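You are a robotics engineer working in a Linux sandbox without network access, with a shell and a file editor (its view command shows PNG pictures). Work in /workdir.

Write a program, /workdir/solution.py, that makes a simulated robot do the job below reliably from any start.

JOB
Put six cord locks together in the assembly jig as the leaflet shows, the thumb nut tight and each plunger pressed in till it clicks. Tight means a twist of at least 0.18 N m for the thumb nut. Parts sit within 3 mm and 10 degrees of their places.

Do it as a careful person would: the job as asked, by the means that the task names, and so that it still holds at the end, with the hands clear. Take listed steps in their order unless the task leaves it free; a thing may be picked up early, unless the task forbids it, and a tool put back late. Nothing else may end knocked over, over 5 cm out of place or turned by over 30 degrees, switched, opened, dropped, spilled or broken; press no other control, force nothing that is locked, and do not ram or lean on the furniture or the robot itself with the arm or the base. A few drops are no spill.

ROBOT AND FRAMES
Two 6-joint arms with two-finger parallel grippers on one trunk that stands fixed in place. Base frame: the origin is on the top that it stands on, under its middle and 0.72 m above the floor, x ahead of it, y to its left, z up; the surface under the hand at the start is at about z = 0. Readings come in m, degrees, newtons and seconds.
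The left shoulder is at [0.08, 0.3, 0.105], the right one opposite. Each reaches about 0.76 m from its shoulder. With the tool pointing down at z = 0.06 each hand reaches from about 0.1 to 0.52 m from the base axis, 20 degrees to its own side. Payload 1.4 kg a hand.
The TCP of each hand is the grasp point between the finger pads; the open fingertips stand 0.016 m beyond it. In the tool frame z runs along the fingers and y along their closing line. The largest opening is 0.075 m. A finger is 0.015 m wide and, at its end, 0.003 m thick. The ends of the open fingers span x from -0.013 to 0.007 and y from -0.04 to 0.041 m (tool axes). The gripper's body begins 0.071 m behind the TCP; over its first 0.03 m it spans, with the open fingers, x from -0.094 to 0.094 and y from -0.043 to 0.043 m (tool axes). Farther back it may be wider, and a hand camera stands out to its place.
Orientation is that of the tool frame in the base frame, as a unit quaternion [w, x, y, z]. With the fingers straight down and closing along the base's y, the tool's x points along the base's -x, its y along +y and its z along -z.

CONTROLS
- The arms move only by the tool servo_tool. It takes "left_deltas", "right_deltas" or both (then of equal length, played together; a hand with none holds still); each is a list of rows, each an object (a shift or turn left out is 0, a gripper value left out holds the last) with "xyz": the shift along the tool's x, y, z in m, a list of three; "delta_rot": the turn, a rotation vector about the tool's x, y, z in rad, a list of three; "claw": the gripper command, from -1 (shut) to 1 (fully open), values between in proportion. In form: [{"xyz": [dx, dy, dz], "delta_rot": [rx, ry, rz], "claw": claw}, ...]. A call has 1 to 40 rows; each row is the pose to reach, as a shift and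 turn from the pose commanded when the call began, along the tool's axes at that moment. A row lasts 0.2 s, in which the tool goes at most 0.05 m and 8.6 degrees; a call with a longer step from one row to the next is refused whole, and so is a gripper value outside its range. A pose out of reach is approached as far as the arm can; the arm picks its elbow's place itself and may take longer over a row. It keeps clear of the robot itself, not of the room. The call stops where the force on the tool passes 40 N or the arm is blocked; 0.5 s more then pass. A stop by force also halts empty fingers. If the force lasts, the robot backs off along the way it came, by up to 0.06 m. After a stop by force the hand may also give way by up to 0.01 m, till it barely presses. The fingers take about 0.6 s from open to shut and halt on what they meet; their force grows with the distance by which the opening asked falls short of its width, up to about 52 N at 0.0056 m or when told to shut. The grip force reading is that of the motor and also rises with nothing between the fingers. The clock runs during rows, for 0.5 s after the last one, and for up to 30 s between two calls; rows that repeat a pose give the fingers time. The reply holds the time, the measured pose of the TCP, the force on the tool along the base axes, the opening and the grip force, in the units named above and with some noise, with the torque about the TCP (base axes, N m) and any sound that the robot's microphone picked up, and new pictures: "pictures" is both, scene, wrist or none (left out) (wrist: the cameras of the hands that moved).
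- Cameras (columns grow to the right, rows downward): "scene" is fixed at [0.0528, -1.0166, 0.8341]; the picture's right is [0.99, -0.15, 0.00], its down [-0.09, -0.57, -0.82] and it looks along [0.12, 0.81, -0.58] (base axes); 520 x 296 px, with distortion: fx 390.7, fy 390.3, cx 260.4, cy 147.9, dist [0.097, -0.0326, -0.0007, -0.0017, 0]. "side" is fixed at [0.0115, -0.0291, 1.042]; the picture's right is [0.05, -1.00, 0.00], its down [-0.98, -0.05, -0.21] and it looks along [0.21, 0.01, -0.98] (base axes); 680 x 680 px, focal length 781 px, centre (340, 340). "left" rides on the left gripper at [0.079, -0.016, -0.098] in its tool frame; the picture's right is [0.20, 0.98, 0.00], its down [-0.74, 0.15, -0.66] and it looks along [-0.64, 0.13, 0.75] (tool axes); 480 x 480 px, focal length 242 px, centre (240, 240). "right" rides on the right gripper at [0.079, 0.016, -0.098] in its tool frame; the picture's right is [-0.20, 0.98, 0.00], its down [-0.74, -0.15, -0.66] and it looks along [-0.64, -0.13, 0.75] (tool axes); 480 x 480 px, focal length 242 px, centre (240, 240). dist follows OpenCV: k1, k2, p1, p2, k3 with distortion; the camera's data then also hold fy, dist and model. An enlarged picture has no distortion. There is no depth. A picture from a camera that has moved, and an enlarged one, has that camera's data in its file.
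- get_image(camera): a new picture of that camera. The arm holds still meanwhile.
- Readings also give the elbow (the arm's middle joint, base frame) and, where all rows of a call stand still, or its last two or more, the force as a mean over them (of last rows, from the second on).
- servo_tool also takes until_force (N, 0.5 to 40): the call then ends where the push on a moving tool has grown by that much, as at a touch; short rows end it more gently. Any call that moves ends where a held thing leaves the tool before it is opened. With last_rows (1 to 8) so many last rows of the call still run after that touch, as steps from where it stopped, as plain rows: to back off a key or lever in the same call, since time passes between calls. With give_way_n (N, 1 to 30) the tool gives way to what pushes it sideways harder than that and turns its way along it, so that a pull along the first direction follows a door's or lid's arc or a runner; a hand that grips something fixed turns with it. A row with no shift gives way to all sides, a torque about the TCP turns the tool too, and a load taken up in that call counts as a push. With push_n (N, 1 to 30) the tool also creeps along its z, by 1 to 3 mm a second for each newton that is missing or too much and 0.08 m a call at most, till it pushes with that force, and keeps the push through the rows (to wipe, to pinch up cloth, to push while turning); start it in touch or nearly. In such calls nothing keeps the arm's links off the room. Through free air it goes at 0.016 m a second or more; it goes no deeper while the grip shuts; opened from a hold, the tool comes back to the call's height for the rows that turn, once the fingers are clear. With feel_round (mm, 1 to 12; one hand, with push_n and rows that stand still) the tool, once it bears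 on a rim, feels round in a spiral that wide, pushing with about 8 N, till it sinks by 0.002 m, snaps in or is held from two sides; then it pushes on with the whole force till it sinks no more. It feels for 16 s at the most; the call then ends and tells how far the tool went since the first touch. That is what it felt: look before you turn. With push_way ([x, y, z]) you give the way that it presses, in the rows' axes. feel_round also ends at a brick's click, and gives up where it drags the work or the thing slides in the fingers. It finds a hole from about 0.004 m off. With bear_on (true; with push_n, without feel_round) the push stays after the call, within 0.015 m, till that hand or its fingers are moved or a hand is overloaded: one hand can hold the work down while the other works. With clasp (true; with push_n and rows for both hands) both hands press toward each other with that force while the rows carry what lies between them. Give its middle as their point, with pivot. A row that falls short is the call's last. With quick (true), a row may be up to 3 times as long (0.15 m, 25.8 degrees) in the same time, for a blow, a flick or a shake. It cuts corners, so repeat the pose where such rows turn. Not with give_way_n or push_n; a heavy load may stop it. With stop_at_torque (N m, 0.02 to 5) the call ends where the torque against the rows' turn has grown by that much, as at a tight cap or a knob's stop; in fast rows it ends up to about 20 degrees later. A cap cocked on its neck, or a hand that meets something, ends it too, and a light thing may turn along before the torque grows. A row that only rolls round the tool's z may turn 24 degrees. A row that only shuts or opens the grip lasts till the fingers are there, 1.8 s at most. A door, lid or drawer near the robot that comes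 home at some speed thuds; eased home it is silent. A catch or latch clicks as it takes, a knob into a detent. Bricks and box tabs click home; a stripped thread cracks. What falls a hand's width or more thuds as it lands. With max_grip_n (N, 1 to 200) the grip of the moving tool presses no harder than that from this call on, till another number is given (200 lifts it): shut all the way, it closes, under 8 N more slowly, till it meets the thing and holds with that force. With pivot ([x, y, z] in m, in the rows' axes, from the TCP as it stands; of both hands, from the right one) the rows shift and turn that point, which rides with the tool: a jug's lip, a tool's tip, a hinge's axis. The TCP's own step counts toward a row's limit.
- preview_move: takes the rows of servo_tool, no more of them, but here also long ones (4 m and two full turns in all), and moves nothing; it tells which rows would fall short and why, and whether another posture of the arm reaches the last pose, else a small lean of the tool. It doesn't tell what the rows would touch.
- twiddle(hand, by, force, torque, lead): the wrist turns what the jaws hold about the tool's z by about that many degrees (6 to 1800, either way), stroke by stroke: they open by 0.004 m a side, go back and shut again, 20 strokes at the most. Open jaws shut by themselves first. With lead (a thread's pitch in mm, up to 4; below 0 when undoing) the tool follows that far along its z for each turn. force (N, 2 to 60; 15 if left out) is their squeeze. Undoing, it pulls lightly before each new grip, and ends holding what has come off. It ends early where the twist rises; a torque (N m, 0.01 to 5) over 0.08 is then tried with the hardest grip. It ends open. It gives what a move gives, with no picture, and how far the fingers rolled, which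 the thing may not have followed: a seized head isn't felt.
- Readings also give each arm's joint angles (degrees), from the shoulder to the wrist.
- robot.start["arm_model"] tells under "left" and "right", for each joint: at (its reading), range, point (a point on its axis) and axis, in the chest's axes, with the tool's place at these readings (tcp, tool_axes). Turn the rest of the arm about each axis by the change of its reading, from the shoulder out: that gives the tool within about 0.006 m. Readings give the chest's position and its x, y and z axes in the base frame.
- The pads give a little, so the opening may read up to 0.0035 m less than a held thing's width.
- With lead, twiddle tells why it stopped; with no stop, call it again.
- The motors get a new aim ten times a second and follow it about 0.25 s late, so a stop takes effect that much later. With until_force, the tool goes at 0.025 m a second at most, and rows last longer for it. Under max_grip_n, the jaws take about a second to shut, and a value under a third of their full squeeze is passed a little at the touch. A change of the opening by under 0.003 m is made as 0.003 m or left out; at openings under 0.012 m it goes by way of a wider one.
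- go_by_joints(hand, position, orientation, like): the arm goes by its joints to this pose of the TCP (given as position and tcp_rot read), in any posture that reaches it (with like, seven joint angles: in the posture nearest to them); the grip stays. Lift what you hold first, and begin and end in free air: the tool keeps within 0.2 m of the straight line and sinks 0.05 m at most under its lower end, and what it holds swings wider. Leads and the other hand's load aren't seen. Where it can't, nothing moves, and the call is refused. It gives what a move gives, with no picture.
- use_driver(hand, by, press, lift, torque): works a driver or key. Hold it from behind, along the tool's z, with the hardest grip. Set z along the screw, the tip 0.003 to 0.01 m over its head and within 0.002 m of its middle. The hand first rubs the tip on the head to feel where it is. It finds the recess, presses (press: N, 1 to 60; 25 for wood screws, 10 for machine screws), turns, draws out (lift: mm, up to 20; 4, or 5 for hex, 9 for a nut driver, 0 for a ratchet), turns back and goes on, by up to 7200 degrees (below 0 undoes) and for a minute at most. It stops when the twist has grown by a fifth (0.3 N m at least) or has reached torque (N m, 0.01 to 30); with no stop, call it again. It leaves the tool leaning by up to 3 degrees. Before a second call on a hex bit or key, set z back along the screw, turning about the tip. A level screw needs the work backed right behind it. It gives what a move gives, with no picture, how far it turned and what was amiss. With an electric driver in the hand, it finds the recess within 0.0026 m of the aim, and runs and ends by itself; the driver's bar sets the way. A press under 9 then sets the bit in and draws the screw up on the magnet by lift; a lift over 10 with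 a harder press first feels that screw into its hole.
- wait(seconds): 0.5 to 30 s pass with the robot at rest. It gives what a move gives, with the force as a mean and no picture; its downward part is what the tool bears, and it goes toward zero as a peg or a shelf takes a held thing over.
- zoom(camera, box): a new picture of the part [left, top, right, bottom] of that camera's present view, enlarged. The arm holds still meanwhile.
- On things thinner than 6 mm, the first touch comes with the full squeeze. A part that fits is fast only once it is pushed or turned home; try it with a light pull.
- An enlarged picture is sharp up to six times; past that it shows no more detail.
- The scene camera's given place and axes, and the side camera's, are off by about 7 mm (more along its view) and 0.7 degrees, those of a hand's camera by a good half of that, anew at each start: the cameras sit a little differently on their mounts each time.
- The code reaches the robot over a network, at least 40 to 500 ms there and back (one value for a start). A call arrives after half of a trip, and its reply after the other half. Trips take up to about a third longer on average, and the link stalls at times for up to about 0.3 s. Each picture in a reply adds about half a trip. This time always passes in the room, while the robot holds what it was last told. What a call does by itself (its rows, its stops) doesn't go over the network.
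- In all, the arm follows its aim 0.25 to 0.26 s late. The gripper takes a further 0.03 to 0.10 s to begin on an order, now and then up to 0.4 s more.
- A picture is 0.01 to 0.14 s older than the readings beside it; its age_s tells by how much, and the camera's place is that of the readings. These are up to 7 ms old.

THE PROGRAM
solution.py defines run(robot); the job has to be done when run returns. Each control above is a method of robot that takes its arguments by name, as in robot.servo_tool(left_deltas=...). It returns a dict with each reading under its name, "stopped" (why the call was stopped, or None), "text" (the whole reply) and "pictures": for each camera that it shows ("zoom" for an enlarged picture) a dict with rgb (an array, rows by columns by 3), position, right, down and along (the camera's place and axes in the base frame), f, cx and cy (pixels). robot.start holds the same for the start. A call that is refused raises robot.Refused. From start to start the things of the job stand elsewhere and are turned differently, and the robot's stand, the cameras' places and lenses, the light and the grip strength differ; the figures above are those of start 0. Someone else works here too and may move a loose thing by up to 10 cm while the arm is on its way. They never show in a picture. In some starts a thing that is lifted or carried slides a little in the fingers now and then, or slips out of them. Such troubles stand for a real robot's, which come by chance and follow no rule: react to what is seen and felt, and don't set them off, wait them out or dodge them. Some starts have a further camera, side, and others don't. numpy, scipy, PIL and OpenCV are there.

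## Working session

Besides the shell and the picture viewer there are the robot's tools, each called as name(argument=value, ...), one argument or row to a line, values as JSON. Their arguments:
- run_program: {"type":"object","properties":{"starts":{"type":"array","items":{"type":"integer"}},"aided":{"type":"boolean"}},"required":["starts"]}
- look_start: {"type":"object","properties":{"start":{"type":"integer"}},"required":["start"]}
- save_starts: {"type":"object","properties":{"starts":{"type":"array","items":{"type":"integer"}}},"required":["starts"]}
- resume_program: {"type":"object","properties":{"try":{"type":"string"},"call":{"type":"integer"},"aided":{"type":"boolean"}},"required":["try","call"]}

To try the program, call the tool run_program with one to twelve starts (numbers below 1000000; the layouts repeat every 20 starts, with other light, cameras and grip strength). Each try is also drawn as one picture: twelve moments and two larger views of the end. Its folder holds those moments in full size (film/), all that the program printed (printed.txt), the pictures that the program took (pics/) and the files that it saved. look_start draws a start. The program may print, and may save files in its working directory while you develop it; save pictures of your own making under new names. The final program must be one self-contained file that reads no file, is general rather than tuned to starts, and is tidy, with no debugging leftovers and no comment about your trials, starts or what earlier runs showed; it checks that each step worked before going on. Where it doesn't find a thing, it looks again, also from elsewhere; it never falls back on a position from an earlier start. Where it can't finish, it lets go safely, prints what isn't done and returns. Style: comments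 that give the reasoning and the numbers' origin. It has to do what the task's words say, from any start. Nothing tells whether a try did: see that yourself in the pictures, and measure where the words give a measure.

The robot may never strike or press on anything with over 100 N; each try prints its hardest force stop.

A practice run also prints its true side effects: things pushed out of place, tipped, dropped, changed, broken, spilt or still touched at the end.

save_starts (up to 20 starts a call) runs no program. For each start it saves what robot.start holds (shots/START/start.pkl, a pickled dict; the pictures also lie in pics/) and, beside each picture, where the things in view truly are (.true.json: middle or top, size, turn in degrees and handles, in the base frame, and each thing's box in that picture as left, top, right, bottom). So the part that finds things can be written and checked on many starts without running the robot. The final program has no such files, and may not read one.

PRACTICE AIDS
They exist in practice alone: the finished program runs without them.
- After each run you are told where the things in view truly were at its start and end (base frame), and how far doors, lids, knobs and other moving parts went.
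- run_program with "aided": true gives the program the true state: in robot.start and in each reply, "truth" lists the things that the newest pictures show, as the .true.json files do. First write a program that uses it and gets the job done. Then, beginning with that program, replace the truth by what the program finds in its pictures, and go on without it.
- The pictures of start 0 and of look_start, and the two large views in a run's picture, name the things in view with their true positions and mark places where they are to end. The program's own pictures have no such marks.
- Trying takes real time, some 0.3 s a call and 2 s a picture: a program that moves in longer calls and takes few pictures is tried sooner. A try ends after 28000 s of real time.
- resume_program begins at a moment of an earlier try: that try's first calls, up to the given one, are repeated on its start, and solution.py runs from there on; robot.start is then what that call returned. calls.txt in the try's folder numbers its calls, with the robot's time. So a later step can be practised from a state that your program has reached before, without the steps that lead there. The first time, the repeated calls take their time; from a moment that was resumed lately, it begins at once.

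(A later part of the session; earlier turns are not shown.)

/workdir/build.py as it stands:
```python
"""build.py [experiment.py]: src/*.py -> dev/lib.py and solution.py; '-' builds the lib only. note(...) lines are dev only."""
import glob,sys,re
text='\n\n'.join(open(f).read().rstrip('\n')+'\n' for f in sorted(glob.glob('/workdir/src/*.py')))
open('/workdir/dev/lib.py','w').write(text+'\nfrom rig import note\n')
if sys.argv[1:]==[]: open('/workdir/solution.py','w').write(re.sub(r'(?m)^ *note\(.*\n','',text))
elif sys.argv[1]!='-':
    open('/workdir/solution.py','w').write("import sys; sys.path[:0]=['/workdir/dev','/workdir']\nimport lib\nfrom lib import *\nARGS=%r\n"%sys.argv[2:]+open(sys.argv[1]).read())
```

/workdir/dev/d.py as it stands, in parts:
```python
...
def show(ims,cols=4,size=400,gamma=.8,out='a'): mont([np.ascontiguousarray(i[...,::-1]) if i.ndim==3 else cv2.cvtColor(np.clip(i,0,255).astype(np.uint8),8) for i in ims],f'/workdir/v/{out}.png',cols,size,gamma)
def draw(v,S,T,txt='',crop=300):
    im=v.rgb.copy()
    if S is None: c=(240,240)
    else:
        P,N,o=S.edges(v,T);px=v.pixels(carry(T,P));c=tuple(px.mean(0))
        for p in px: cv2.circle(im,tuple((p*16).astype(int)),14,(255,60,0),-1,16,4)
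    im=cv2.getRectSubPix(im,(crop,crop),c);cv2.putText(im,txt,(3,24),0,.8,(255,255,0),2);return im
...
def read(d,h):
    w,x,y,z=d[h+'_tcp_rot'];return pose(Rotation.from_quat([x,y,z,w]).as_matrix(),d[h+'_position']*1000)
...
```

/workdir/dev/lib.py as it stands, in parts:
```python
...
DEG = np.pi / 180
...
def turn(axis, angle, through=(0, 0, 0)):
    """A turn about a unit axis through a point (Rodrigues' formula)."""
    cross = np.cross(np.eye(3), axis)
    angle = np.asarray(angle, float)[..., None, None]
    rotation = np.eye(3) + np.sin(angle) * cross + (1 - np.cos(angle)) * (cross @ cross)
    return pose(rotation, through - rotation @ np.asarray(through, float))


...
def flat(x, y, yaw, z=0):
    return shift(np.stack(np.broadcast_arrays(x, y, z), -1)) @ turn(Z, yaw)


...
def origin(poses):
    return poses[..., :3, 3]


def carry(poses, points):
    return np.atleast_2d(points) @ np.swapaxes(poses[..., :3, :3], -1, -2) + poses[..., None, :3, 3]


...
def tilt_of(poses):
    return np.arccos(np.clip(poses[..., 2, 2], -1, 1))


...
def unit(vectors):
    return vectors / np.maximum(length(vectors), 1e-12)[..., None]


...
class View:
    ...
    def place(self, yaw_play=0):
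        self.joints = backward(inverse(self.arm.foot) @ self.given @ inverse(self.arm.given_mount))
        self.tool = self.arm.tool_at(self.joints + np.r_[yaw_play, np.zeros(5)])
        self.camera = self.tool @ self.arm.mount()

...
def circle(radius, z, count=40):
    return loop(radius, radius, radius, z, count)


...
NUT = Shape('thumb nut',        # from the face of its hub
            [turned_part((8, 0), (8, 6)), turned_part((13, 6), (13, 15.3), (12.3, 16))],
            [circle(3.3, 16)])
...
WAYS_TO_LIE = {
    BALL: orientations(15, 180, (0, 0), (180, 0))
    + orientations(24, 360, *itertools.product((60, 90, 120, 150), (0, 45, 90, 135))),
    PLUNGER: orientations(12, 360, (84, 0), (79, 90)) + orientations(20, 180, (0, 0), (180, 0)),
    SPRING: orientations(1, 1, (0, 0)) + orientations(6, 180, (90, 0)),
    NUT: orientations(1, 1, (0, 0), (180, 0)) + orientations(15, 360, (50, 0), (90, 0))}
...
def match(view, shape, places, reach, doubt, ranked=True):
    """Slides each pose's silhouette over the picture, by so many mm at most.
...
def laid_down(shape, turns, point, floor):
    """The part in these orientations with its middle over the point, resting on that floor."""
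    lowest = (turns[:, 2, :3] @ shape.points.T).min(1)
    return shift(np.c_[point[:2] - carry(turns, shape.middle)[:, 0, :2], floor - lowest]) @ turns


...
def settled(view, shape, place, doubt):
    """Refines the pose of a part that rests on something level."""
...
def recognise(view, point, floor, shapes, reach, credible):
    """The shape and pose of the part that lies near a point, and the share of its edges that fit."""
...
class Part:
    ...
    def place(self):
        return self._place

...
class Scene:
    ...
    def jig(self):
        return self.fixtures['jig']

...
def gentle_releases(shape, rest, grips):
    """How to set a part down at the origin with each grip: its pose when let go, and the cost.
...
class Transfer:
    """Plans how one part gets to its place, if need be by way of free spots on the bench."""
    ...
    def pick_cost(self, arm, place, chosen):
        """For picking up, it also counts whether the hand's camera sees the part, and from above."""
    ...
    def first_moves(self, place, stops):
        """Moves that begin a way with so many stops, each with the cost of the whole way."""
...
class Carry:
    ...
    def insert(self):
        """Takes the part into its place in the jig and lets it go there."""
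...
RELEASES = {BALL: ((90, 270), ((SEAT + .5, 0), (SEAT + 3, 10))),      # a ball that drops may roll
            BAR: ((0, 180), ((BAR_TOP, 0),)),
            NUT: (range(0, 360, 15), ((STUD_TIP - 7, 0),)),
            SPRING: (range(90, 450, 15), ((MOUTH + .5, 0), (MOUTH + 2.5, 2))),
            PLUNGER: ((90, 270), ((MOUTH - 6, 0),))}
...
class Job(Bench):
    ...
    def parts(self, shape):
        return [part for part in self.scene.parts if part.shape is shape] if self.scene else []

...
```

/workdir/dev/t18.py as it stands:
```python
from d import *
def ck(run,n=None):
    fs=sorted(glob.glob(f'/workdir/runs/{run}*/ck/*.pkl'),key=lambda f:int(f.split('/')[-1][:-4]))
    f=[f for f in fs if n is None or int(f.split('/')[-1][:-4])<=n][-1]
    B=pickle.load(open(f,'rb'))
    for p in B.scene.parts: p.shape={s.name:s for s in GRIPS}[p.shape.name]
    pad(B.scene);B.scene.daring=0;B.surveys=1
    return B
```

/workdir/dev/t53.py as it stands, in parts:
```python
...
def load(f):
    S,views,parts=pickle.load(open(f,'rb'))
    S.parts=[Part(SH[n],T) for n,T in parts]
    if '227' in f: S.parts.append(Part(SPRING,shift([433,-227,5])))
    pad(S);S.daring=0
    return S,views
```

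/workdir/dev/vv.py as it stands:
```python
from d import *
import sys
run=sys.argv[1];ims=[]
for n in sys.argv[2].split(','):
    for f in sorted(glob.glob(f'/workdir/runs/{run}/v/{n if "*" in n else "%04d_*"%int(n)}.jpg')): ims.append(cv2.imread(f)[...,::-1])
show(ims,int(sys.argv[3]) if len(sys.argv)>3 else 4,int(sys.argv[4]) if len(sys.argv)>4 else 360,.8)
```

View /workdir/v/a.png

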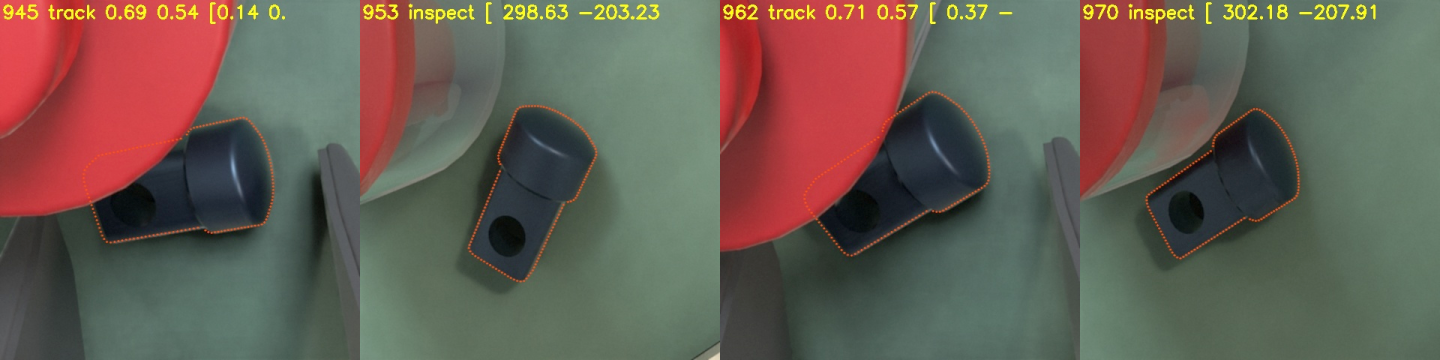

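```bash
cd /workdir && grep -n 'inspect' runs/053_start214521/log.txt | awk '$1+0>0' | cut -d: -f2- | awk '$1>1270' | head -30 | cut -c1-120; sed -n '1275,1283p;1404p' runs/053_start214521/replies.txt | cut -c1-420; cd dev; python3 t43.py 053_start214521
```

```text
1277 inspect [ 307.58 -210.47    5.83] 0.00 None
1314 inspect [  33. -560.    0.] 0.00 None
1318 inspect [292.48 119.5    0.  ] 5 None
1319 inspect [292.51 155.5    0.  ] 5 None
1320 inspect [292.53 191.5    0.  ] 5 None
1322 inspect [292.56 227.5    0.  ] 5 None
1323 inspect [292.59 263.5    0.  ] 5 None
1324 inspect [292.62 299.5    0.  ] 5 None
1327 inspect [202.34 -75.48   0.  ] 8.00 None
1330 inspect [202.6  224.52   0.  ] 8.00 None
1365 inspect [221. 219.   0.] 0.00 None
1367 inspect [186. 220.   0.] 0.00 None
1370 inspect [ 17. 220.   0.] 0.00 None
1371 inspect [ 18. 207.   0.] 0.00 None
1372 inspect [ 17. 238.   0.] 0.00 None
1373 inspect [ 13. 229.   0.] 0.00 None
1382 inspect [ 16. 363.   0.] 0.00 None
1383 inspect [ 20. 354.   0.] 0.00 None
1384 inspect [ 17. 385.   0.] 0.00 None
1385 inspect [ 19. 374.   0.] 0.00 None
1386 inspect [ 18. 397.   0.] 0.00 None
1393 inspect [  16. -236.    0.] 0.00 None
1394 inspect [  12. -246.    0.] 0.00 None
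1395 inspect [  16. -217.    0.] 0.00 None
1396 inspect [  12. -227.    0.] 0.00 None
1397 inspect [  17. -204.    0.] 0.00 None
1412 inspect [ -35. -321.    0.] 0.00 None
1413 inspect [  14. -328.    0.] 0.00 None
1414 inspect [  19. -318.    0.] 0.00 None
1415 inspect [   9. -318.    0.] 0.00 None
1275 zoom {'camera': 'right', 'box': [202, 153, 282, 233]} || 6.00 times; it has an f, cx and cy of its own
1276 servo_tool {'right_deltas': (10, {'xyz': [0.18272619944804824, -0.11050116262774878, -0.0029259218270400213], 'delta_rot': [0.03288724286284488, 0.03645260326317291, 0.1787942844886232], 'claw': 1.0})} || clock: 2113.1 | left_position: [0.2683, 0.3285, 0.1943] | left_tcp_rot: [0.173, -0.065, 0.983, 0.014] | left_contact_force: [-1.8, -0.9, -0.1] | left_wrist_torque: [-0.03, -0.04, 0.06] | left_finger_gap: 0.0359
1277 zoom {'camera': 'right', 'box': [180, 60, 269, 149]} || 5.39 times; it has an f, cx and cy of its own
1278 servo_tool {'right_deltas': (13, {'xyz': [0.10871875108709401, 0.001410731584574222, -0.102848226307174], 'delta_rot': [0.2097388360766676, -0.16584370922011307, 0.8435356197289924]})} || clock: 2118.8 | left_position: [0.2683, 0.3284, 0.1943] | left_tcp_rot: [0.173, -0.065, 0.983, 0.014] | left_contact_force: [-0.6, -0.8, -2.0] | left_wrist_torque: [-0.03, 0.0, -0.02] | left_finger_gap: 0.0359 | left_gripper_fo
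1279 servo_tool {'right_deltas': (13, {'xyz': [0.06314064452562437, -0.03147816585931238, -0.040724907843932984], 'delta_rot': [0.11401756804653447, -0.0034144231457002424, 0.7148612824226832]})} || clock: 2122.2 | left_position: [0.2683, 0.3285, 0.1943] | left_tcp_rot: [0.173, -0.065, 0.983, 0.014] | left_contact_force: [-1.1, -0.1, -0.8] | left_wrist_torque: [-0.02, -0.02, -0.02] | left_finger_gap: 0.0359 | left_gr
1280 servo_tool {'left_deltas': (13, {'xyz': [0.08523037127530049, 0.09259583521112717, 0.02677810312191319], 'delta_rot': [-0.18331119121863493, 0.4004351471691753, 1.0660804681327138], 'claw': 1.0}), 'pictures': 'wrist'} || clock: 2126.2 | left_position: [0.185, 0.4099, 0.1407] | left_tcp_rot: [-0.052, 0.419, 0.89, 0.171] | left_contact_force: [-0.5, 0.2, 0.0] | left_wrist_torque: [-0.02, 0.01, 0.0] | left_finger_g
1281 servo_tool {'left_deltas': (14, {'xyz': [-0.13231834172309237, -0.027119675776636484, -0.03247195679083054], 'delta_rot': [-0.08619000332378773, 0.21339860982092795, 1.2122315295829533], 'claw': 1.0}), 'pictures': 'wrist'} || clock: 2129.9 | left_position: [0.2468, 0.2861, 0.1324] | left_tcp_rot: [-0.213, 0.834, 0.473, 0.188] | left_contact_force: [1.1, 0.8, -1.7] | left_wrist_torque: [-0.06, -0.06, -0.04] | lef
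1282 servo_tool {'left_deltas': (9, {'xyz': [0.07362254875678922, -0.08825844772981158, 0.04227863206286956], 'delta_rot': [0.1197344198080466, -0.138563245891677, -0.5901576719446643], 'claw': 1.0}), 'pictures': 'wrist'} || clock: 2132.7 | left_position: [0.2107, 0.4023, 0.151] | left_tcp_rot: [-0.169, 0.657, 0.718, 0.155] | left_contact_force: [-3.5, -0.1, -2.8] | left_wrist_torque: [0.07, -0.05, 0.04] | left_finge
1283 servo_tool {'left_deltas': (10, {'xyz': [-0.06428279510744182, 0.2221703933475694, 0.009651783344037951], 'delta_rot': [-0.10652301301991048, 0.16906181928202899, 0.24343462790136647], 'claw': 1.0}), 'pictures': 'wrist'} || clock: 2135.7 | left_position: [0.4364, 0.368, 0.1142] | left_tcp_rot: [-0.207, 0.733, 0.608, 0.225] | left_contact_force: [-3.8, 0.8, -0.9] | left_wrist_torque: [-0.03, -0.01, 0.04] | left_f
1404 servo_tool {'left_deltas': (11, {'xyz': [0.301214262813239, -0.13534245564940187, 0.05158543104009724], 'delta_rot': [0.09426542688914279, 0.4307374439976944, -0.21222760717975375], 'claw': 1.0})} || clock: 2444.6 | left_position: [0.0732, -0.2166, 0.1262] | left_tcp_rot: [-0.099, -0.176, 0.934, -0.294] | left_contact_force: [0.4, 0.2, 0.8] | left_wrist_torque: [0.06, -0.01, 0.0] | left_finger_gap: 0.0749 | left
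```

View /workdir/v/a.png

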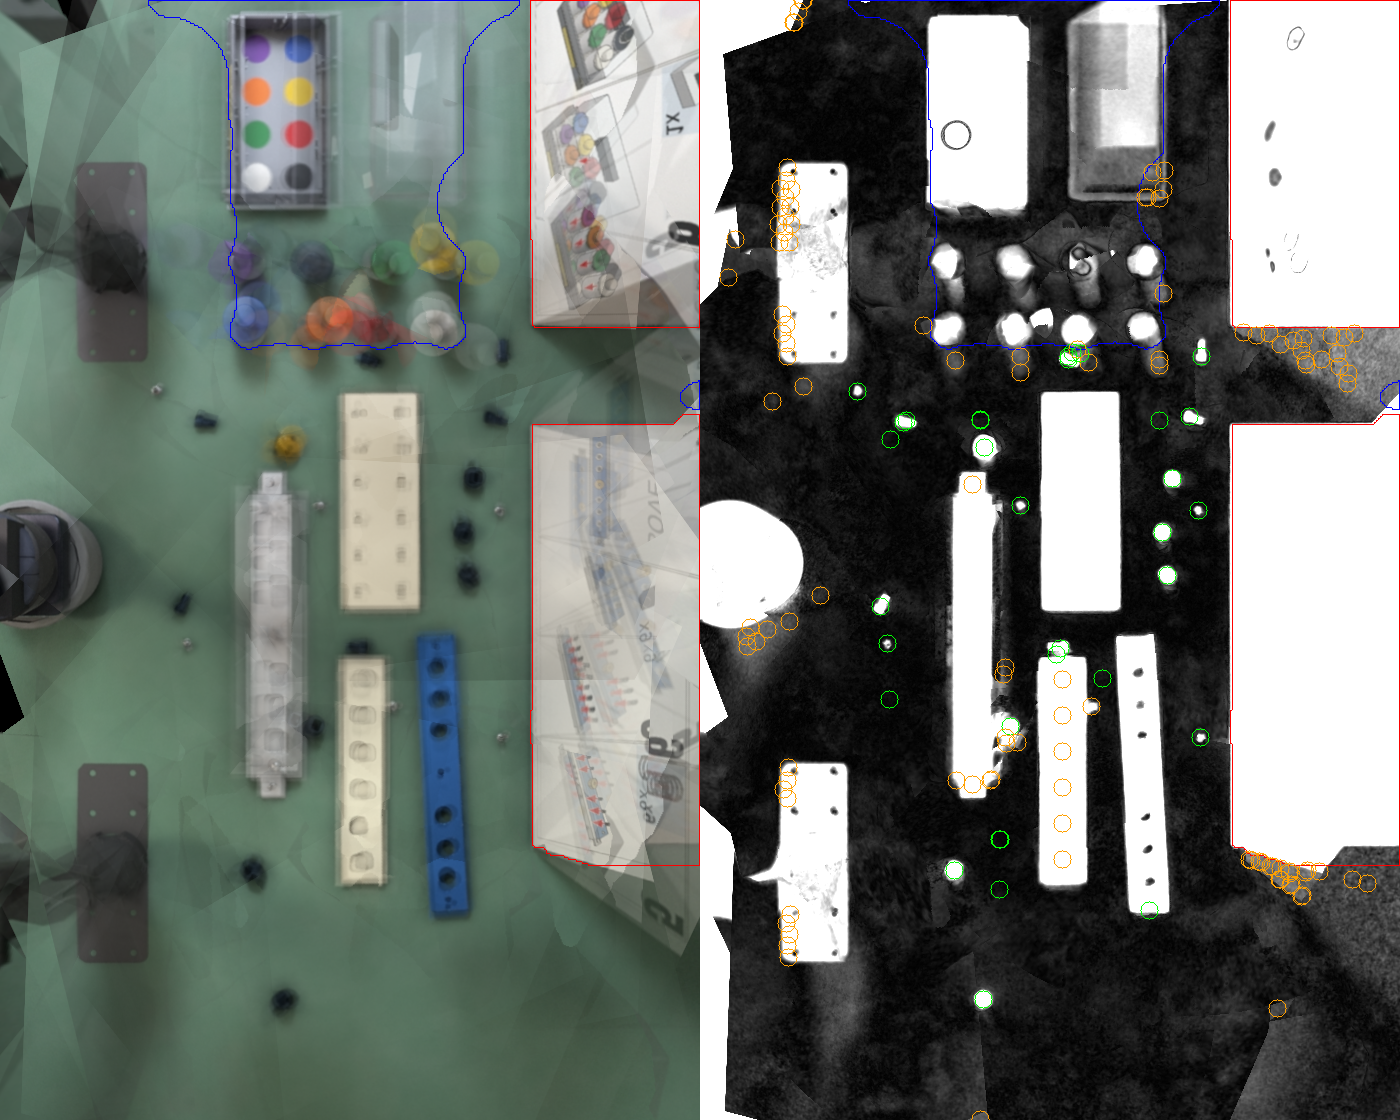

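```bash
cd /workdir/dev && cat d.py && cat ../src/c_body.py && cat > t69.py <<'E'
from d import *
import re
num=lambda s:[float(x) for x in re.findall(r'-?\d+\.?\d*(?:e[-+]\d+)?',s)]
for f in sorted(glob.glob('/workdir/runs/0[345]*/log.txt')):
    run=f.split('/')[-2];L=open(f).read().split('\n')
    for i,l in enumerate(L):
        if ' move plunger' in l:
            p=num(l)[1:4];seg=[]
            for m in L[i+1:]:
                if ' move ' in m: break
                seg.append(m)
            h=[num(m)[1] for m in seg if ' hold ' in m];t=[m for m in seg if 'TROUBLE' in m]
            if (int(run[9:])%20==1 and abs(p[0]-310)<30 and p[1]<-180) or h and h[0]>15 or any('slip' in x or 'fingers' in x for x in t): print(run,l[:70],h[:1],t)
E
python3 t69.py; python3 vv.py 053_start214521 '1277,940' 4 360
```

```text
import sys,pickle,glob,time; sys.path[:0]=['/workdir/dev','/workdir']
import lib
from lib import *
from mont import mont
np.set_printoptions(precision=2,suppress=True,linewidth=190)
def survey(n): return pickle.load(open(sorted(glob.glob(f'/workdir/runs/*_start{n}/d.pkl'))[-1],'rb'))
def show(ims,cols=4,size=400,gamma=.8,out='a'): mont([np.ascontiguousarray(i[...,::-1]) if i.ndim==3 else cv2.cvtColor(np.clip(i,0,255).astype(np.uint8),8) for i in ims],f'/workdir/v/{out}.png',cols,size,gamma)
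def draw(v,S,T,txt='',crop=300):
    im=v.rgb.copy()
    if S is None: c=(240,240)
    else:
        P,N,o=S.edges(v,T);px=v.pixels(carry(T,P));c=tuple(px.mean(0))
        for p in px: cv2.circle(im,tuple((p*16).astype(int)),14,(255,60,0),-1,16,4)
    im=cv2.getRectSubPix(im,(crop,crop),c);cv2.putText(im,txt,(3,24),0,.8,(255,255,0),2);return im
def noted(run,pat):
    out=[]
    for f in sorted(glob.glob(f'/workdir/runs/{run}*/v/{pat}*.pkl')):
        v,n,T=pickle.load(open(f,'rb'));out.append((v,{s.name:s for s in GRIPS}.get(n),T))
    return out
def replies(run):
    import re,ast
    out={}
    for l in open(glob.glob(f'/workdir/runs/{run}*/replies.txt')[0]):
        n=int(l.split()[0]);d={'call':l.split(' || ')[0],'extra':[]}
        for f in l.split(' || ',1)[1].strip().split(' | '):
            k,_,v=f.partition(': ')
            try: d[k]=np.array(ast.literal_eval(v))
            except Exception: d['extra'].append(f)
        out[n]=d
    return out
def read(d,h):
    w,x,y,z=d[h+'_tcp_rot'];return pose(Rotation.from_quat([x,y,z,w]).as_matrix(),d[h+'_position']*1000)
SURVEYS=sorted(glob.glob('/workdir/runs/*/s.pkl'))
def cal(f):
    B,views,tips=pickle.load(open(f,'rb'));B.calibration=Calibration(B.arms,views,tips);return B,B.calibration,tips
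def overlay(C,v):
    im=v.rgb.copy()
    for (n,size),P,c in zip(FIXTURES.items(),C.fixtures.values(),[(255,0,0),(0,0,255),(255,0,255)]):
        W=carry(P,top_rim(*size)[0]);W=W[v.scale(W)<20]
        for p in v.pixels(W): cv2.circle(im,tuple((np.clip(p,-99,999)*16).astype(int)),24,c,-1,16,4)
    return im
View.mat=Arm.mat=np.float32([-.26,-.15,4.7])
_cal=cal
def cal(f):
    import os
    B,C,tips=_cal(f)
    for a in B.arms:
        p=f[:-5]+f'pics/000_{a.hand}.png'
        if 'mat' not in a.__dict__ and os.path.exists(p):
            a.mat=mat_tints(cv2.imread(p)[...,::-1])
            for v in C.views:
                if v.arm is a: v.mat=a.mat
    return B,C,tips

def pad(S):
    k=MAP_SIZE[0]//2-S.walls.shape[1]
    S.walls,S.tubes=(np.pad(F,((0,0),(k,0)),'edge') for F in (S.walls,S.tubes))
Arm.focal=242.1
_place=View.place
def _pl(s,play=0):
    if not hasattr(s,'given'): s.given=s.arm.foot@forward(s.joints)@s.arm.given_mount
    _place(s,play)
View.place=_pl
# ---------------------------------------------------------------------------------------------
# The robot's shape, as balls (x, y, z, radius) that were laid over enlarged pictures of it
# ---------------------------------------------------------------------------------------------

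TIP = 16            # the fingertips stand this far beyond the TCP
TIP_HALF = 6.5      # half the width of a finger's end
WIDEST = 75


def beads(first, last, radius):
    """A row of overlapping balls."""
    count = int(length(np.subtract(last, first)) / max(1.3 * radius, 2.5)) + 2
    return np.c_[np.linspace(first, last, count), np.full(count, radius)]


def moved(poses, balls):
    centres = carry(poses, balls[:, :3])
    return np.concatenate([centres, np.broadcast_to(balls[:, 3:], centres.shape[:-1] + (1,))], -1)


def separation(some, others):
    """The narrowest gap between two sets of balls."""
    apart = length(some[..., :, None, :3] - others[..., None, :, :3])
    return (apart - some[..., :, None, 3] - others[..., None, :, 3]).min((-1, -2))


def finger_shape():
    """A wedge: straight on the camera's side, slanting at 43 degrees to a heel on the other."""
    rows = []
    for back in (1.4, 3.5, 6, 9, 12, 16, 20, 25, 31, 38, 47, 56, 66):
        radius = np.interp(back, [0, 23, 66], [1.4, 3.3, 13])
        heel = -TIP_HALF - back * np.tan(43 * DEG) + 1.37 * radius
        rows.append(beads([TIP_HALF - radius, radius, TIP - back], [heel, radius, TIP - back],
                          radius))
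    return np.vstack(rows + [beads([-95, 6, -54], [-95, 18, -54], 6)])


FINGER = finger_shape()
UPPER_ARM = np.vstack([beads([0, 0, 0], [0, 0, 45], 48), beads([20, 0, 105], [20, 0, 369], 42)])
FOREARM = beads([45, 0, 415], [265, 0, 429], 40)
WRIST = beads([265, 0, 355], [312, 0, 355], 40)


def fingers(gap):
    one = FINGER + [0, gap / 2, 0, 0]
    return np.vstack([one, one * [1, -1, 1, 1]])


def palm():
    slides = [beads([x, -32, -70], [x, 32, -70], 21) for x in (-80, -56, -32, -8)]
    return np.vstack(slides + [beads([-44, 0, -105], [-44, 0, -166], 35)])


def camera_stalk(side):
    return np.vstack([beads([-10, 0, -115], [70, -15 * side, -112], 9), [88, -17 * side, -108, 21]])
032_start201 696 move plunger [286.91  86.62   6.05] 30.08 left False [-0.99  0.    [20.0] []
033_start201 679 move plunger [288.45  85.94   6.05] 33.98 left False [-0.99  0.    [20.0] []
033_start202 662 move plunger [332.4   39.12   6.05] 22.43 left False [-0.99 -0.    [11.4] ['681 TROUBLE the plunger has slid in the fingers']
033_start202 681 move plunger [332.61  34.98   5.83] 22.69 left False [-0.    0.98  [11.6] ['696 TROUBLE the plunger has slid in the fingers']
033_start202 992 move plunger [332.64  35.74   5.83] 22.80 right False [-0.    0.98 [11.6] ['1011 TROUBLE the plunger has slid in the fingers']
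033_start202 1011 move plunger [334.68  34.65   5.83] 23.72 left False [-0.    0.98 [11.6] ['1027 TROUBLE the plunger has slid in the fingers', '1027 TROUBLE no hand can get at the plunger', '1027 TROUBLE no hand can get at the plunger']
033_start202 1027 move plunger [335.45  35.24   5.83] 23.12 left False [0.   0.98 0 [11.6] ['1047 TROUBLE the plunger has slid in the fingers']
033_start202 1047 move plunger [336.14  34.81   5.83] 25.74 right False [0.   0.98  [11.2] ['1063 TROUBLE the plunger has slid in the fingers', '1063 TROUBLE no hand can get at the plunger', '1063 TROUBLE no hand can get at the plunger']
034_start201 665 move plunger [287.24  85.18   6.05] 34.30 left False [-0.99 -0.    [20.0] []
034_start201 819 move plunger [ 298.6  -199.6     5.83] 24.18 right False [0.   0.9 [20.9] []
034_start202 875 move plunger [ 168.81 -233.72    6.05] 20.34 right False [-0.99 -0 [20.4] []
034_start204 831 move plunger [412.44 330.51  10.6 ] 2.89 left True [0. 0. 1.] [11.2] ['877 TROUBLE the plunger has slid in the fingers']
034_start204 996 move plunger [160.69 -11.78   6.05] 29.03 right False [-0.99  0.   [] ["1064 TROUBLE the fingers don't have the plunger"]
035_start209 837 move plunger [303.57  -1.81   6.05] 23.01 right False [-0.99  0.   [20.7] []
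035_start209 991 move plunger [ 511.87 -137.14    6.05] 20.00 right False [-0.99  0 [20.4] []
035_start211 1175 move plunger [212.15 139.67   6.05] 21.80 right False [-0.99 -0.  [20.7] ["1193 TROUBLE the plunger hasn't stayed as it was put"]
036_start212 894 move plunger [256.23 -49.72   6.05] 22.07 right False [-0.99  0.   [20.5] []
036_start214 698 move plunger [305.81  50.35   6.05] 49.77 left False [-0.99  0.    [20.0] []
036_start219 797 move plunger [ 167.97 -329.27    6.05] 20.81 right False [-0.99 -0 [20.5] []
042_start220 1012 move plunger [328.69 311.72  10.6 ] 4.06 left True [-0. -0.  1.] [11.2] ['1060 TROUBLE the plunger has swung in the fingers']
042_start221 746 move plunger [287.53  85.08   6.05] 34.78 left False [-0.99 -0.    [20.0] []
042_start221 920 move plunger [ 297.03 -200.9     5.83] 25.62 right False [0.   0.9 [20.6] []
042_start231 903 move plunger [214.11 138.95   6.05] 21.34 right False [-0.99  0.   [] ['965 TROUBLE a part has slipped out of the right hand']
042_start232 875 move plunger [256.09 -49.5    6.05] 22.96 right False [-0.99  0.   [20.5] []
044_start222 1076 move plunger [ 168.65 -233.6     6.05] 20.04 right False [-0.99   [20.4] []
044_start222 1223 move plunger [ 461.48 -114.91    6.05] 28.62 right False [-0.99 - [] ["1250 TROUBLE the fingers don't have the plunger"]
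044_start229 969 move plunger [304.28  -3.76   6.05] 23.81 right False [-0.99  0.   [20.9] []
044_start234 752 move plunger [305.83  49.99   6.05] 56.39 right False [-0.99 -0.   [20.1] []
044_start238 758 move plunger [146.69 153.1    6.05] 29.13 left False [-0.99 -0.    [] ["808 TROUBLE the fingers don't have the plunger"]
047_start239 897 move plunger [ 167.93 -329.18    6.05] 21.04 right False [-0.99 -0 [19.9] []
047_start241 744 move plunger [287.9   85.15   6.05] 44.48 left False [-0.99 -0.    [20.1] []
047_start241 848 move plunger [ 298.39 -199.41    5.83] 25.96 right False [-0.    0 [20.7] []
047_start241 1025 move plunger [ 119.21 -121.69    6.05] 19.76 right False [-0.99 - [] ["1078 TROUBLE the fingers don't have the plunger"]
047_start242 1080 move plunger [ 169.2  -234.38    6.05] 21.32 right False [-0.99 - [20.8] []
047_start243 1306 move plunger [138.94 100.31  10.6 ] 3.41 left True [0. 0. 1.] [] ['1361 TROUBLE a part has slipped out of the left hand']
047_start249 878 move plunger [303.6   -2.01   6.05] 22.31 right False [-0.99  0.   [20.8] []
049_start63471 966 move plunger [214.54 138.79   6.05] 20.43 right False [-0.99 -0.   [20.7] []
049_start85613 1082 move plunger [434.91 -68.02   5.83] 28.12 right False [-0.    0.9 [] ["1098 TROUBLE the fingers don't have the plunger"]
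049_start85613 1176 move plunger [501.23  32.71   6.05] 29.59 right False [-0.99  0.  [] ["1199 TROUBLE the fingers don't have the plunger"]
050_start3001 661 move plunger [287.77  85.17   6.05] 33.36 left False [-0.99 -0.    [19.9] []
050_start3001 835 move plunger [ 298.73 -199.33    5.83] 23.64 right False [0.   0.9 [20.9] []
050_start3002 1021 move plunger [ 169.06 -233.83    6.05] 20.17 right False [-0.99   [20.3] []
050_start3009 952 move plunger [303.82  -3.75   6.05] 23.14 left False [-0.99 -0.    [20.2] []
050_start3009 1107 move plunger [ 512.62 -137.87    6.05] 19.82 right False [-0.99 - [] ["1163 TROUBLE the fingers don't have the plunger"]
050_start3009 1163 move plunger [ 504.88 -118.89    6.05] 22.17 right False [-0.99 - [21.0] []
050_start74592 801 move plunger [255.35 -48.99   6.05] 23.44 right False [-0.99 -0.   [20.4] []
052_start3014 802 move plunger [306.12  50.21   6.05] 45.17 left False [-0.99 -0.    [20.1] []
052_start4001 654 move plunger [288.88  85.55   6.05] 33.47 left False [-0.99 -0.    [19.9] []
052_start4001 828 move plunger [ 298.31 -199.37    5.83] 24.73 right False [-0.    0 [20.6] []
052_start4002 877 move plunger [ 169.65 -234.83    6.05] 21.58 right False [-0.99 -0 [20.6] []
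052_start4011 1230 move plunger [214.89 138.84   6.05] 20.98 right False [-0.99 -0.  [20.7] []
052_start4012 947 move plunger [256.13 -49.94   6.05] 22.50 right False [-0.99 -0.   [20.4] []
052_start4013 1105 move plunger [502.43  30.32   6.05] 28.84 right False [-0.99 -0.  [] ["1125 TROUBLE the fingers don't have the plunger"]
053_start214521 768 move plunger [288.06  84.95   6.05] 33.25 left False [-0.99 -0.    [20.3] []
053_start214521 935 move plunger [ 299.92 -200.16    5.83] 26.89 right False [0.   0.9 [] ['953 TROUBLE a part has slipped out of the right hand']
053_start214521 953 move plunger [ 300.94 -202.63    5.83] 28.56 right False [0.   0.9 [] ["970 TROUBLE the fingers don't have the plunger"]
053_start325622 1259 move plunger [ 168.24 -233.9     6.05] 19.76 right False [-0.99 - [20.3] []
053_start447009 928 move plunger [303.97  -3.59   6.05] 24.06 left False [-0.99 -0.    [20.4] []
053_start770018 1166 move plunger [  94.56 -106.12    6.05] 23.05 right False [-0.99   [] ['1217 TROUBLE a part has slipped out of the right hand']
053_start992014 832 move plunger [305.6   50.47   6.05] 20.33 left False [-0.99  0.    [21.2] []
```

View /workdir/v/a.png

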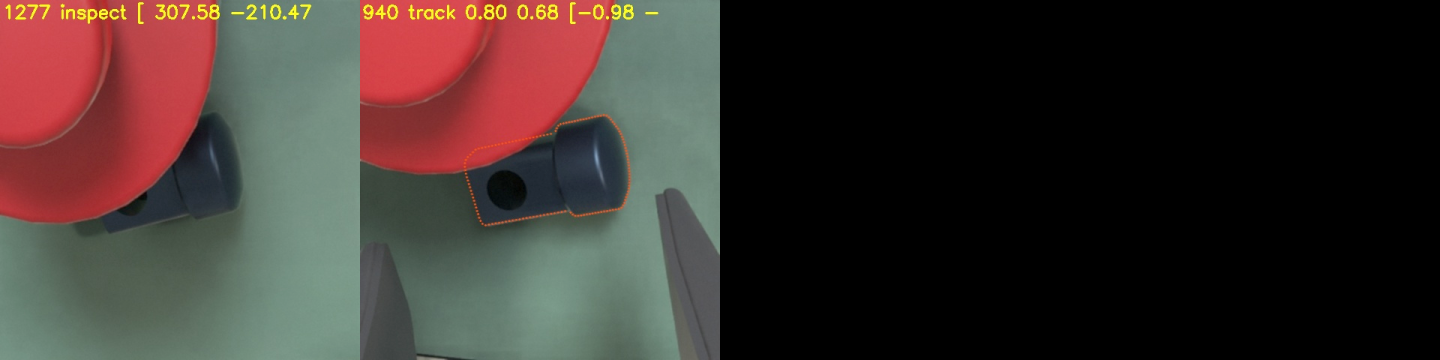

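```bash
cd /workdir && rm -rf runs/00*/pics runs/01*/pics runs/02*/pics runs/03[0-9]*/pics/[0-9]*[1-9]*_*; cd dev && cat > t70.py <<'E'
from t18 import *
B=ck('053_start225005',440);S=B.scene
lib.note=lambda *a,**k:None
nut=B.parts(NUT)[0]
jig,(yaws,heights)=S.jig,RELEASES[NUT]
goals=[(jig@flat(0,0,yaw*DEG,z),c) for yaw in yaws for z,c in heights]
for p in ([210,-1,0],[160,61,0],[250,220,0],[400,-100,0]):
  for tilt in (180,90,50):
    nut.place=laid_down(NUT,turn(Y,tilt*DEG)[None],np.array(p,float),0)[0];nut.failures=0
    t=time.time();T=Transfer(S,B.arms,nut,goals,B.luck)
    print(p,tilt,[[round(m.cost,1) for m in T.first_moves(nut.place,k)] for k in range(3)],round(time.time()-t,1))
    if tilt==180:
      for arm in B.arms:
        picks=T.pick_cost(arm,nut.place,slice(None));ch=np.flatnonzero(np.isfinite(picks))
        print('  ',arm.hand,len(ch),np.unique((180-tilt_of(nut.place@T.grips.tools[ch])/DEG).round()),[ (gentle_releases(NUT,r,T.grips.tools[ch])[1]+picks[ch]).min().round(1) for r in T.grips.rests] if len(ch) else '')
E
python3 t70.py
```

```text
[210, -1, 0] 180 [[], [], []] 0.2
   left 2 [0.] [np.float64(16038.9), np.float64(1948.7), np.float64(1951.5)]
   right 2 [0.] [np.float64(16038.7), np.float64(1948.5), np.float64(1950.6)]
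[210, -1, 0] 90 [[], [], [np.float64(32.1), np.float64(39.2), np.float64(39.3), np.float64(36.5)]] 1.0
[210, -1, 0] 50 [[], [np.float64(13.0), np.float64(13.3), np.float64(13.1), np.float64(13.6)], [np.float64(27.7), np.float64(25.6), np.float64(29.5), np.float64(25.7)]] 1.1
[160, 61, 0] 180 [[], [], []] 0.2
   left 3 [0.] [np.float64(16038.7), np.float64(993.0), np.float64(993.0)]
   right 3 [0.] [np.float64(16038.7), np.float64(993.1), np.float64(993.1)]
[160, 61, 0] 90 [[], [], [np.float64(39.7), np.float64(46.0), np.float64(47.2), np.float64(54.8)]] 0.9
[160, 61, 0] 50 [[], [np.float64(12.0), np.float64(12.2), np.float64(12.5), np.float64(12.3)], [np.float64(30.2), np.float64(20.0), np.float64(32.3), np.float64(26.1)]] 1.2
[250, 220, 0] 180 [[], [], []] 0.2
   left 3 [0.] [np.float64(16038.7), np.float64(992.9), np.float64(992.9)]
   right 0 [] 
[250, 220, 0] 90 [[], [np.float64(33.8), np.float64(29.1), np.float64(29.3), np.float64(29.2)], [np.float64(39.5), np.float64(36.4), np.float64(32.6), np.float64(40.6)]] 1.0
[250, 220, 0] 50 [[], [np.float64(11.9), np.float64(12.2), np.float64(12.2), np.float64(12.4)], [np.float64(19.8), np.float64(24.7), np.float64(26.0), np.float64(26.5)]] 0.9
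[400, -100, 0] 180 [[], [], []] 0.2
   left 0 [] 
   right 0 [] 
[400, -100, 0] 90 [[], [], [np.float64(45.7), np.float64(57.2), np.float64(43.9), np.float64(47.3)]] 0.7
[400, -100, 0] 50 [[], [np.float64(17.3), np.float64(17.6), np.float64(17.7), np.float64(17.8)], [np.float64(30.0), np.float64(30.3), np.float64(25.3), np.float64(25.6)]] 1.1
```

```bash
cd /workdir && python3 - <<'E'
import sys;sys.path.insert(0,'dev');from ed import sub,cut
sub('g_',"            [circle(3.3, 16)])","            [circle(3.3, 16), circle(3.3, 0)[::-1]])")
E
python3 build.py - && cd dev && cat > t71.py <<'E'
from t18 import *
ims=[];rows=[]
for f in sorted(glob.glob('/workdir/runs/0[45]*/v/*_inspect.pkl')):
    import os
    n=int(os.path.basename(f)[:4]);run=f.split('/')[-3]
    if not any(l.startswith(f'{n} inspect') and 'thumb' in l for l in open(f'/workdir/runs/{run}/log.txt')): continue
    v,_,T=pickle.load(open(f,'rb'));p=carry(T,NUT.middle)[0];out=[]
    for sc,pl in match(v,NUT,laid_down(NUT,np.array(WAYS_TO_LIE[NUT][:2]),p,0),10,30,ranked=False):
        sh,pl=settled(v,NUT,pl,30);out+=[sc,sh]
    s,pl,sh=recognise(v,p,0,[NUT],10,lambda *a:True)
    print(run,n,np.array(out),'d %.2f'%(out[0]+out[1]/2-out[2]-out[3]/2),'slant %.0f'%(np.arccos(unit(origin(v.camera)-p)[2])/DEG),s and tilt_of(pl)//DEG)
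    if len(ims)<12 and n%3==0: ims.append(draw(v,s,pl,run[4:]+' %d'%n,400))
show(ims,4,360)
E
python3 t71.py
```

```text
042_start220 67 [0.95 0.59 0.89 0.24] d 0.24 slant 13 0.0
042_start221 64 [0.96 0.61 0.9  0.32] d 0.21 slant 13 0.0
042_start221 169 [0.8  0.6  0.79 0.27] d 0.18 slant 16 0.0
042_start223 79 [0.98 0.59 0.91 0.24] d 0.25 slant 11 0.0
042_start225 116 [1.   0.58 0.87 0.36] d 0.24 slant 8 0.0
042_start225 406 [0.97 0.63 0.87 0.34] d 0.24 slant 26 0.0
042_start228 71 [0.97 0.55 0.9  0.35] d 0.17 slant 13 0.0
042_start231 65 [0.96 0.65 0.82 0.29] d 0.32 slant 31 0.0
042_start232 76 [0.96 0.57 0.91 0.34] d 0.17 slant 12 0.0
042_start232 77 [0.85 0.56 0.85 0.3 ] d 0.14 slant 12 0.0
042_start236 67 [0.97 0.63 0.91 0.29] d 0.23 slant 14 0.0
044_start222 71 [0.97 0.61 0.91 0.36] d 0.19 slant 13 0.0
044_start224 75 [0.94 0.59 0.89 0.26] d 0.21 slant 14 0.0
044_start224 464 [0.94 0.67 0.88 0.29] d 0.25 slant 15 0.0
044_start226 70 [0.97 0.61 0.87 0.22] d 0.29 slant 27 0.0
044_start227 97 [0.95 0.46 0.86 0.28] d 0.18 slant 13 0.0
044_start227 470 [0.95 0.54 0.87 0.29] d 0.21 slant 13 0.0
044_start228 71 [0.98 0.6  0.9  0.32] d 0.22 slant 12 0.0
044_start229 76 [0.96 0.58 0.91 0.28] d 0.21 slant 15 0.0
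044_start229 145 [0.78 0.64 0.78 0.25] d 0.20 slant 18 0.0
044_start230 111 [0.93 0.58 0.86 0.26] d 0.23 slant 15 0.0
044_start233 78 [0.91 0.79 0.87 0.36] d 0.25 slant 22 0.0
044_start234 75 [0.98 0.6  0.9  0.27] d 0.24 slant 13 0.0
044_start235 65 [0.97 0.68 0.9  0.23] d 0.29 slant 26 0.0
044_start237 80 [0.95 0.62 0.88 0.29] d 0.24 slant 15 0.0
044_start238 66 [0.99 0.53 0.87 0.29] d 0.24 slant 10 0.0
044_start238 68 [0.76 0.74 0.76 0.29] d 0.23 slant 18 0.0
047_start226 70 [0.97 0.66 0.88 0.28] d 0.28 slant 27 0.0
047_start227 97 [0.94 0.49 0.85 0.29] d 0.20 slant 13 0.0
047_start239 73 [0.94 0.6  0.88 0.34] d 0.19 slant 25 0.0
047_start239 405 [0.97 0.59 0.9  0.25] d 0.24 slant 16 0.0
047_start240 64 [0.98 0.59 0.91 0.24] d 0.24 slant 11 0.0
047_start241 64 [0.97 0.64 0.9  0.31] d 0.23 slant 13 0.0
047_start242 90 [0.98 0.54 0.9  0.27] d 0.21 slant 13 0.0
047_start243 79 [0.98 0.61 0.91 0.29] d 0.22 slant 15 0.0
047_start244 74 [0.98 0.56 0.91 0.35] d 0.18 slant 11 0.0
047_start244 470 [0.96 0.65 0.88 0.31] d 0.25 slant 14 0.0
047_start245 121 [0.99 0.61 0.86 0.4 ] d 0.23 slant 8 0.0
047_start248 71 [0.97 0.59 0.91 0.34] d 0.19 slant 15 0.0
047_start249 77 [0.97 0.58 0.91 0.3 ] d 0.20 slant 14 0.0
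047_start254 87 [0.95 0.61 0.88 0.26] d 0.25 slant 13 0.0
049_start30106 70 [0.97 0.6  0.87 0.26] d 0.26 slant 27 0.0
049_start30106 499 [0.97 0.59 0.89 0.36] d 0.19 slant 14 0.0
049_start41227 96 [0.95 0.51 0.87 0.34] d 0.17 slant 14 0.0
049_start41227 495 [0.95 0.53 0.87 0.31] d 0.19 slant 14 0.0
049_start63471 65 [0.96 0.64 0.83 0.27] d 0.32 slant 30 0.0
049_start85613 81 [0.97 0.68 0.92 0.26] d 0.25 slant 11 0.0
049_start85613 83 [0.88 0.68 0.81 0.21] d 0.31 slant 9 0.0
049_start85613 85 [0.78 0.67 0.69 0.27] d 0.29 slant 9 0.0
050_start3000 66 [0.96 0.61 0.89 0.28] d 0.23 slant 15 0.0
050_start3001 64 [0.97 0.6  0.9  0.29] d 0.22 slant 14 0.0
050_start3002 71 [0.97 0.61 0.9  0.37] d 0.19 slant 13 0.0
050_start3003 80 [0.99 0.65 0.91 0.27] d 0.26 slant 12 0.0
050_start3004 74 [0.95 0.64 0.9  0.31] d 0.21 slant 13 0.0
050_start3004 76 [0.88 0.62 0.84 0.25] d 0.23 slant 11 0.0
050_start3004 588 [0.94 0.68 0.88 0.31] d 0.25 slant 14 0.0
050_start3005 91 [0.94 0.56 0.86 0.31] d 0.21 slant 14 0.0
050_start3005 403 [0.96 0.62 0.89 0.29] d 0.24 slant 26 0.0
050_start3005 434 [0.97 0.69 0.89 0.34] d 0.26 slant 26 0.0
050_start3008 71 [0.97 0.55 0.87 0.26] d 0.24 slant 12 0.0
050_start3008 352 [0.97 0.54 0.85 0.27] d 0.25 slant 11 0.0
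050_start3009 76 [0.95 0.7  0.91 0.2 ] d 0.30 slant 20 0.0
050_start3014 75 [0.98 0.6  0.9  0.26] d 0.25 slant 12 0.0
050_start3014 518 [0.98 0.55 0.9  0.32] d 0.20 slant 11 0.0
050_start3014 546 [0.98 0.54 0.9  0.33] d 0.19 slant 11 0.0
050_start3014 591 [0.99 0.54 0.9  0.3 ] d 0.21 slant 11 0.0
050_start3014 644 [0.98 0.56 0.91 0.3 ] d 0.20 slant 12 0.0
050_start3014 687 [0.98 0.55 0.91 0.29] d 0.20 slant 12 0.0
050_start3014 724 [0.98 0.52 0.9  0.28] d 0.21 slant 11 0.0
050_start3014 755 [0.97 0.54 0.89 0.29] d 0.21 slant 12 0.0
050_start3014 799 [0.96 0.55 0.89 0.3 ] d 0.20 slant 15 0.0
050_start3014 849 [0.96 0.55 0.89 0.3 ] d 0.20 slant 15 0.0
050_start3014 898 [0.98 0.56 0.89 0.19] d 0.28 slant 10 0.0
050_start3014 931 [0.96 0.57 0.89 0.35] d 0.19 slant 15 0.0
050_start3014 970 [0.96 0.56 0.89 0.31] d 0.20 slant 16 0.0
050_start3014 1013 [0.98 0.53 0.9  0.29] d 0.20 slant 11 0.0
050_start3016 67 [0.97 0.59 0.89 0.32] d 0.21 slant 12 0.0
050_start3016 389 [0.97 0.57 0.89 0.32] d 0.20 slant 11 0.0
050_start3018 66 [0.99 0.59 0.85 0.43] d 0.22 slant 9 0.0
050_start74592 80 [0.97 0.6  0.89 0.26] d 0.25 slant 12 0.0
052_start3014 75 [0.98 0.6  0.9  0.27] d 0.24 slant 11 0.0
052_start4000 70 [0.96 0.6  0.9  0.24] d 0.23 slant 16 0.0
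052_start4001 64 [0.97 0.61 0.9  0.36] d 0.19 slant 11 0.0
052_start4002 86 [0.97 0.56 0.84 0.34] d 0.24 slant 14 0.0
052_start4003 80 [0.99 0.55 0.9  0.18] d 0.27 slant 10 0.0
052_start4006 70 [0.96 0.64 0.87 0.26] d 0.28 slant 26 0.0
052_start4006 377 [0.97 0.54 0.9  0.29] d 0.19 slant 14 0.0
052_start4007 106 [0.96 0.51 0.88 0.25] d 0.21 slant 12 0.0
052_start4010 99 [0.94 0.59 0.87 0.28] d 0.23 slant 16 0.0
052_start4011 65 [0.97 0.71 0.82 0.2 ] d 0.40 slant 31 0.0
052_start4011 472 [0.98 0.62 0.92 0.3 ] d 0.22 slant 12 0.0
052_start4011 515 [0.98 0.59 0.92 0.32] d 0.20 slant 13 0.0
052_start4012 78 [0.96 0.59 0.91 0.36] d 0.17 slant 14 0.0
052_start4013 78 [0.98 0.66 0.92 0.29] d 0.25 slant 11 0.0
052_start4015 65 [0.97 0.73 0.89 0.24] d 0.33 slant 28 0.0
053_start103420 233 [0.97 0.58 0.91 0.29] d 0.21 slant 13 0.0
053_start114004 74 [0.99 0.59 0.92 0.33] d 0.20 slant 11 0.0
053_start114004 622 [0.5  0.26 0.48 0.19] d 0.06 slant 14 89.0
053_start114004 657 [0.54 0.24 0.53 0.18] d 0.04 slant 14 89.0
053_start114004 687 [0.95 0.56 0.87 0.32] d 0.20 slant 13 0.0
053_start114004 728 [0.95 0.58 0.88 0.26] d 0.24 slant 14 0.0
053_start114004 766 [0.97 0.54 0.89 0.3 ] d 0.20 slant 12 0.0
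053_start214521 64 [0.97 0.58 0.91 0.33] d 0.18 slant 12 0.0
053_start225005 93 [0.97 0.58 0.88 0.29] d 0.24 slant 12 0.0
053_start225005 430 [0.91 0.46 0.95 0.56] d -0.09 slant 15 179.0
053_start225005 437 [0.95 0.54 0.98 0.6 ] d -0.06 slant 15 179.0
053_start225005 447 [0.91 0.45 0.95 0.56] d -0.09 slant 16 179.0
053_start225005 453 [0.91 0.49 0.95 0.58] d -0.08 slant 15 179.0
053_start225005 460 [0.92 0.48 0.96 0.61] d -0.10 slant 16 179.0
053_start225005 469 [0.91 0.46 0.95 0.53] d -0.08 slant 16 179.0
053_start225005 476 [0.93 0.54 0.97 0.54] d -0.04 slant 15 179.0
053_start225005 484 [0.91 0.52 0.95 0.57] d -0.06 slant 16 179.0
053_start225005 491 [0.87 0.49 0.91 0.6 ] d -0.09 slant 14 179.0
053_start225005 516 [0.93 0.45 0.97 0.51] d -0.07 slant 15 179.0
053_start225005 528 [0.91 0.46 0.94 0.62] d -0.12 slant 14 179.0
053_start225005 553 [0.9  0.51 0.94 0.53] d -0.05 slant 15 179.0
053_start225005 563 [0.9  0.42 0.93 0.54] d -0.09 slant 15 179.0
053_start225005 593 [0.9  0.45 0.94 0.61] d -0.12 slant 15 179.0
053_start225005 599 [0.89 0.41 0.93 0.52] d -0.09 slant 15 179.0
053_start325622 90 [0.99 0.6  0.91 0.24] d 0.25 slant 11 0.0
053_start325622 526 [0.97 0.64 0.9  0.26] d 0.26 slant 12 0.0
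053_start336008 71 [0.98 0.56 0.91 0.34] d 0.18 slant 13 0.0
053_start447009 76 [0.97 0.59 0.91 0.27] d 0.23 slant 14 0.0
053_start447009 79 [0.94 0.54 0.91 0.23] d 0.19 slant 11 0.0
053_start558016 67 [0.98 0.59 0.91 0.32] d 0.21 slant 12 0.0
053_start669017 77 [0.97 0.61 0.91 0.27] d 0.24 slant 15 0.0
053_start669017 363 [0.98 0.6  0.91 0.25] d 0.24 slant 15 0.0
053_start669017 401 [0.98 0.62 0.91 0.26] d 0.25 slant 15 0.0
053_start770018 66 [0.99 0.53 0.88 0.29] d 0.23 slant 9 0.0
053_start881019 86 [0.95 0.58 0.87 0.27] d 0.24 slant 13 0.0
053_start881019 360 [0.97 0.51 0.88 0.29] d 0.19 slant 16 0.0
053_start881019 403 [0.98 0.55 0.9  0.26] d 0.22 slant 13 0.0
053_start992014 81 [0.97 0.61 0.9  0.27] d 0.24 slant 15 0.0
```

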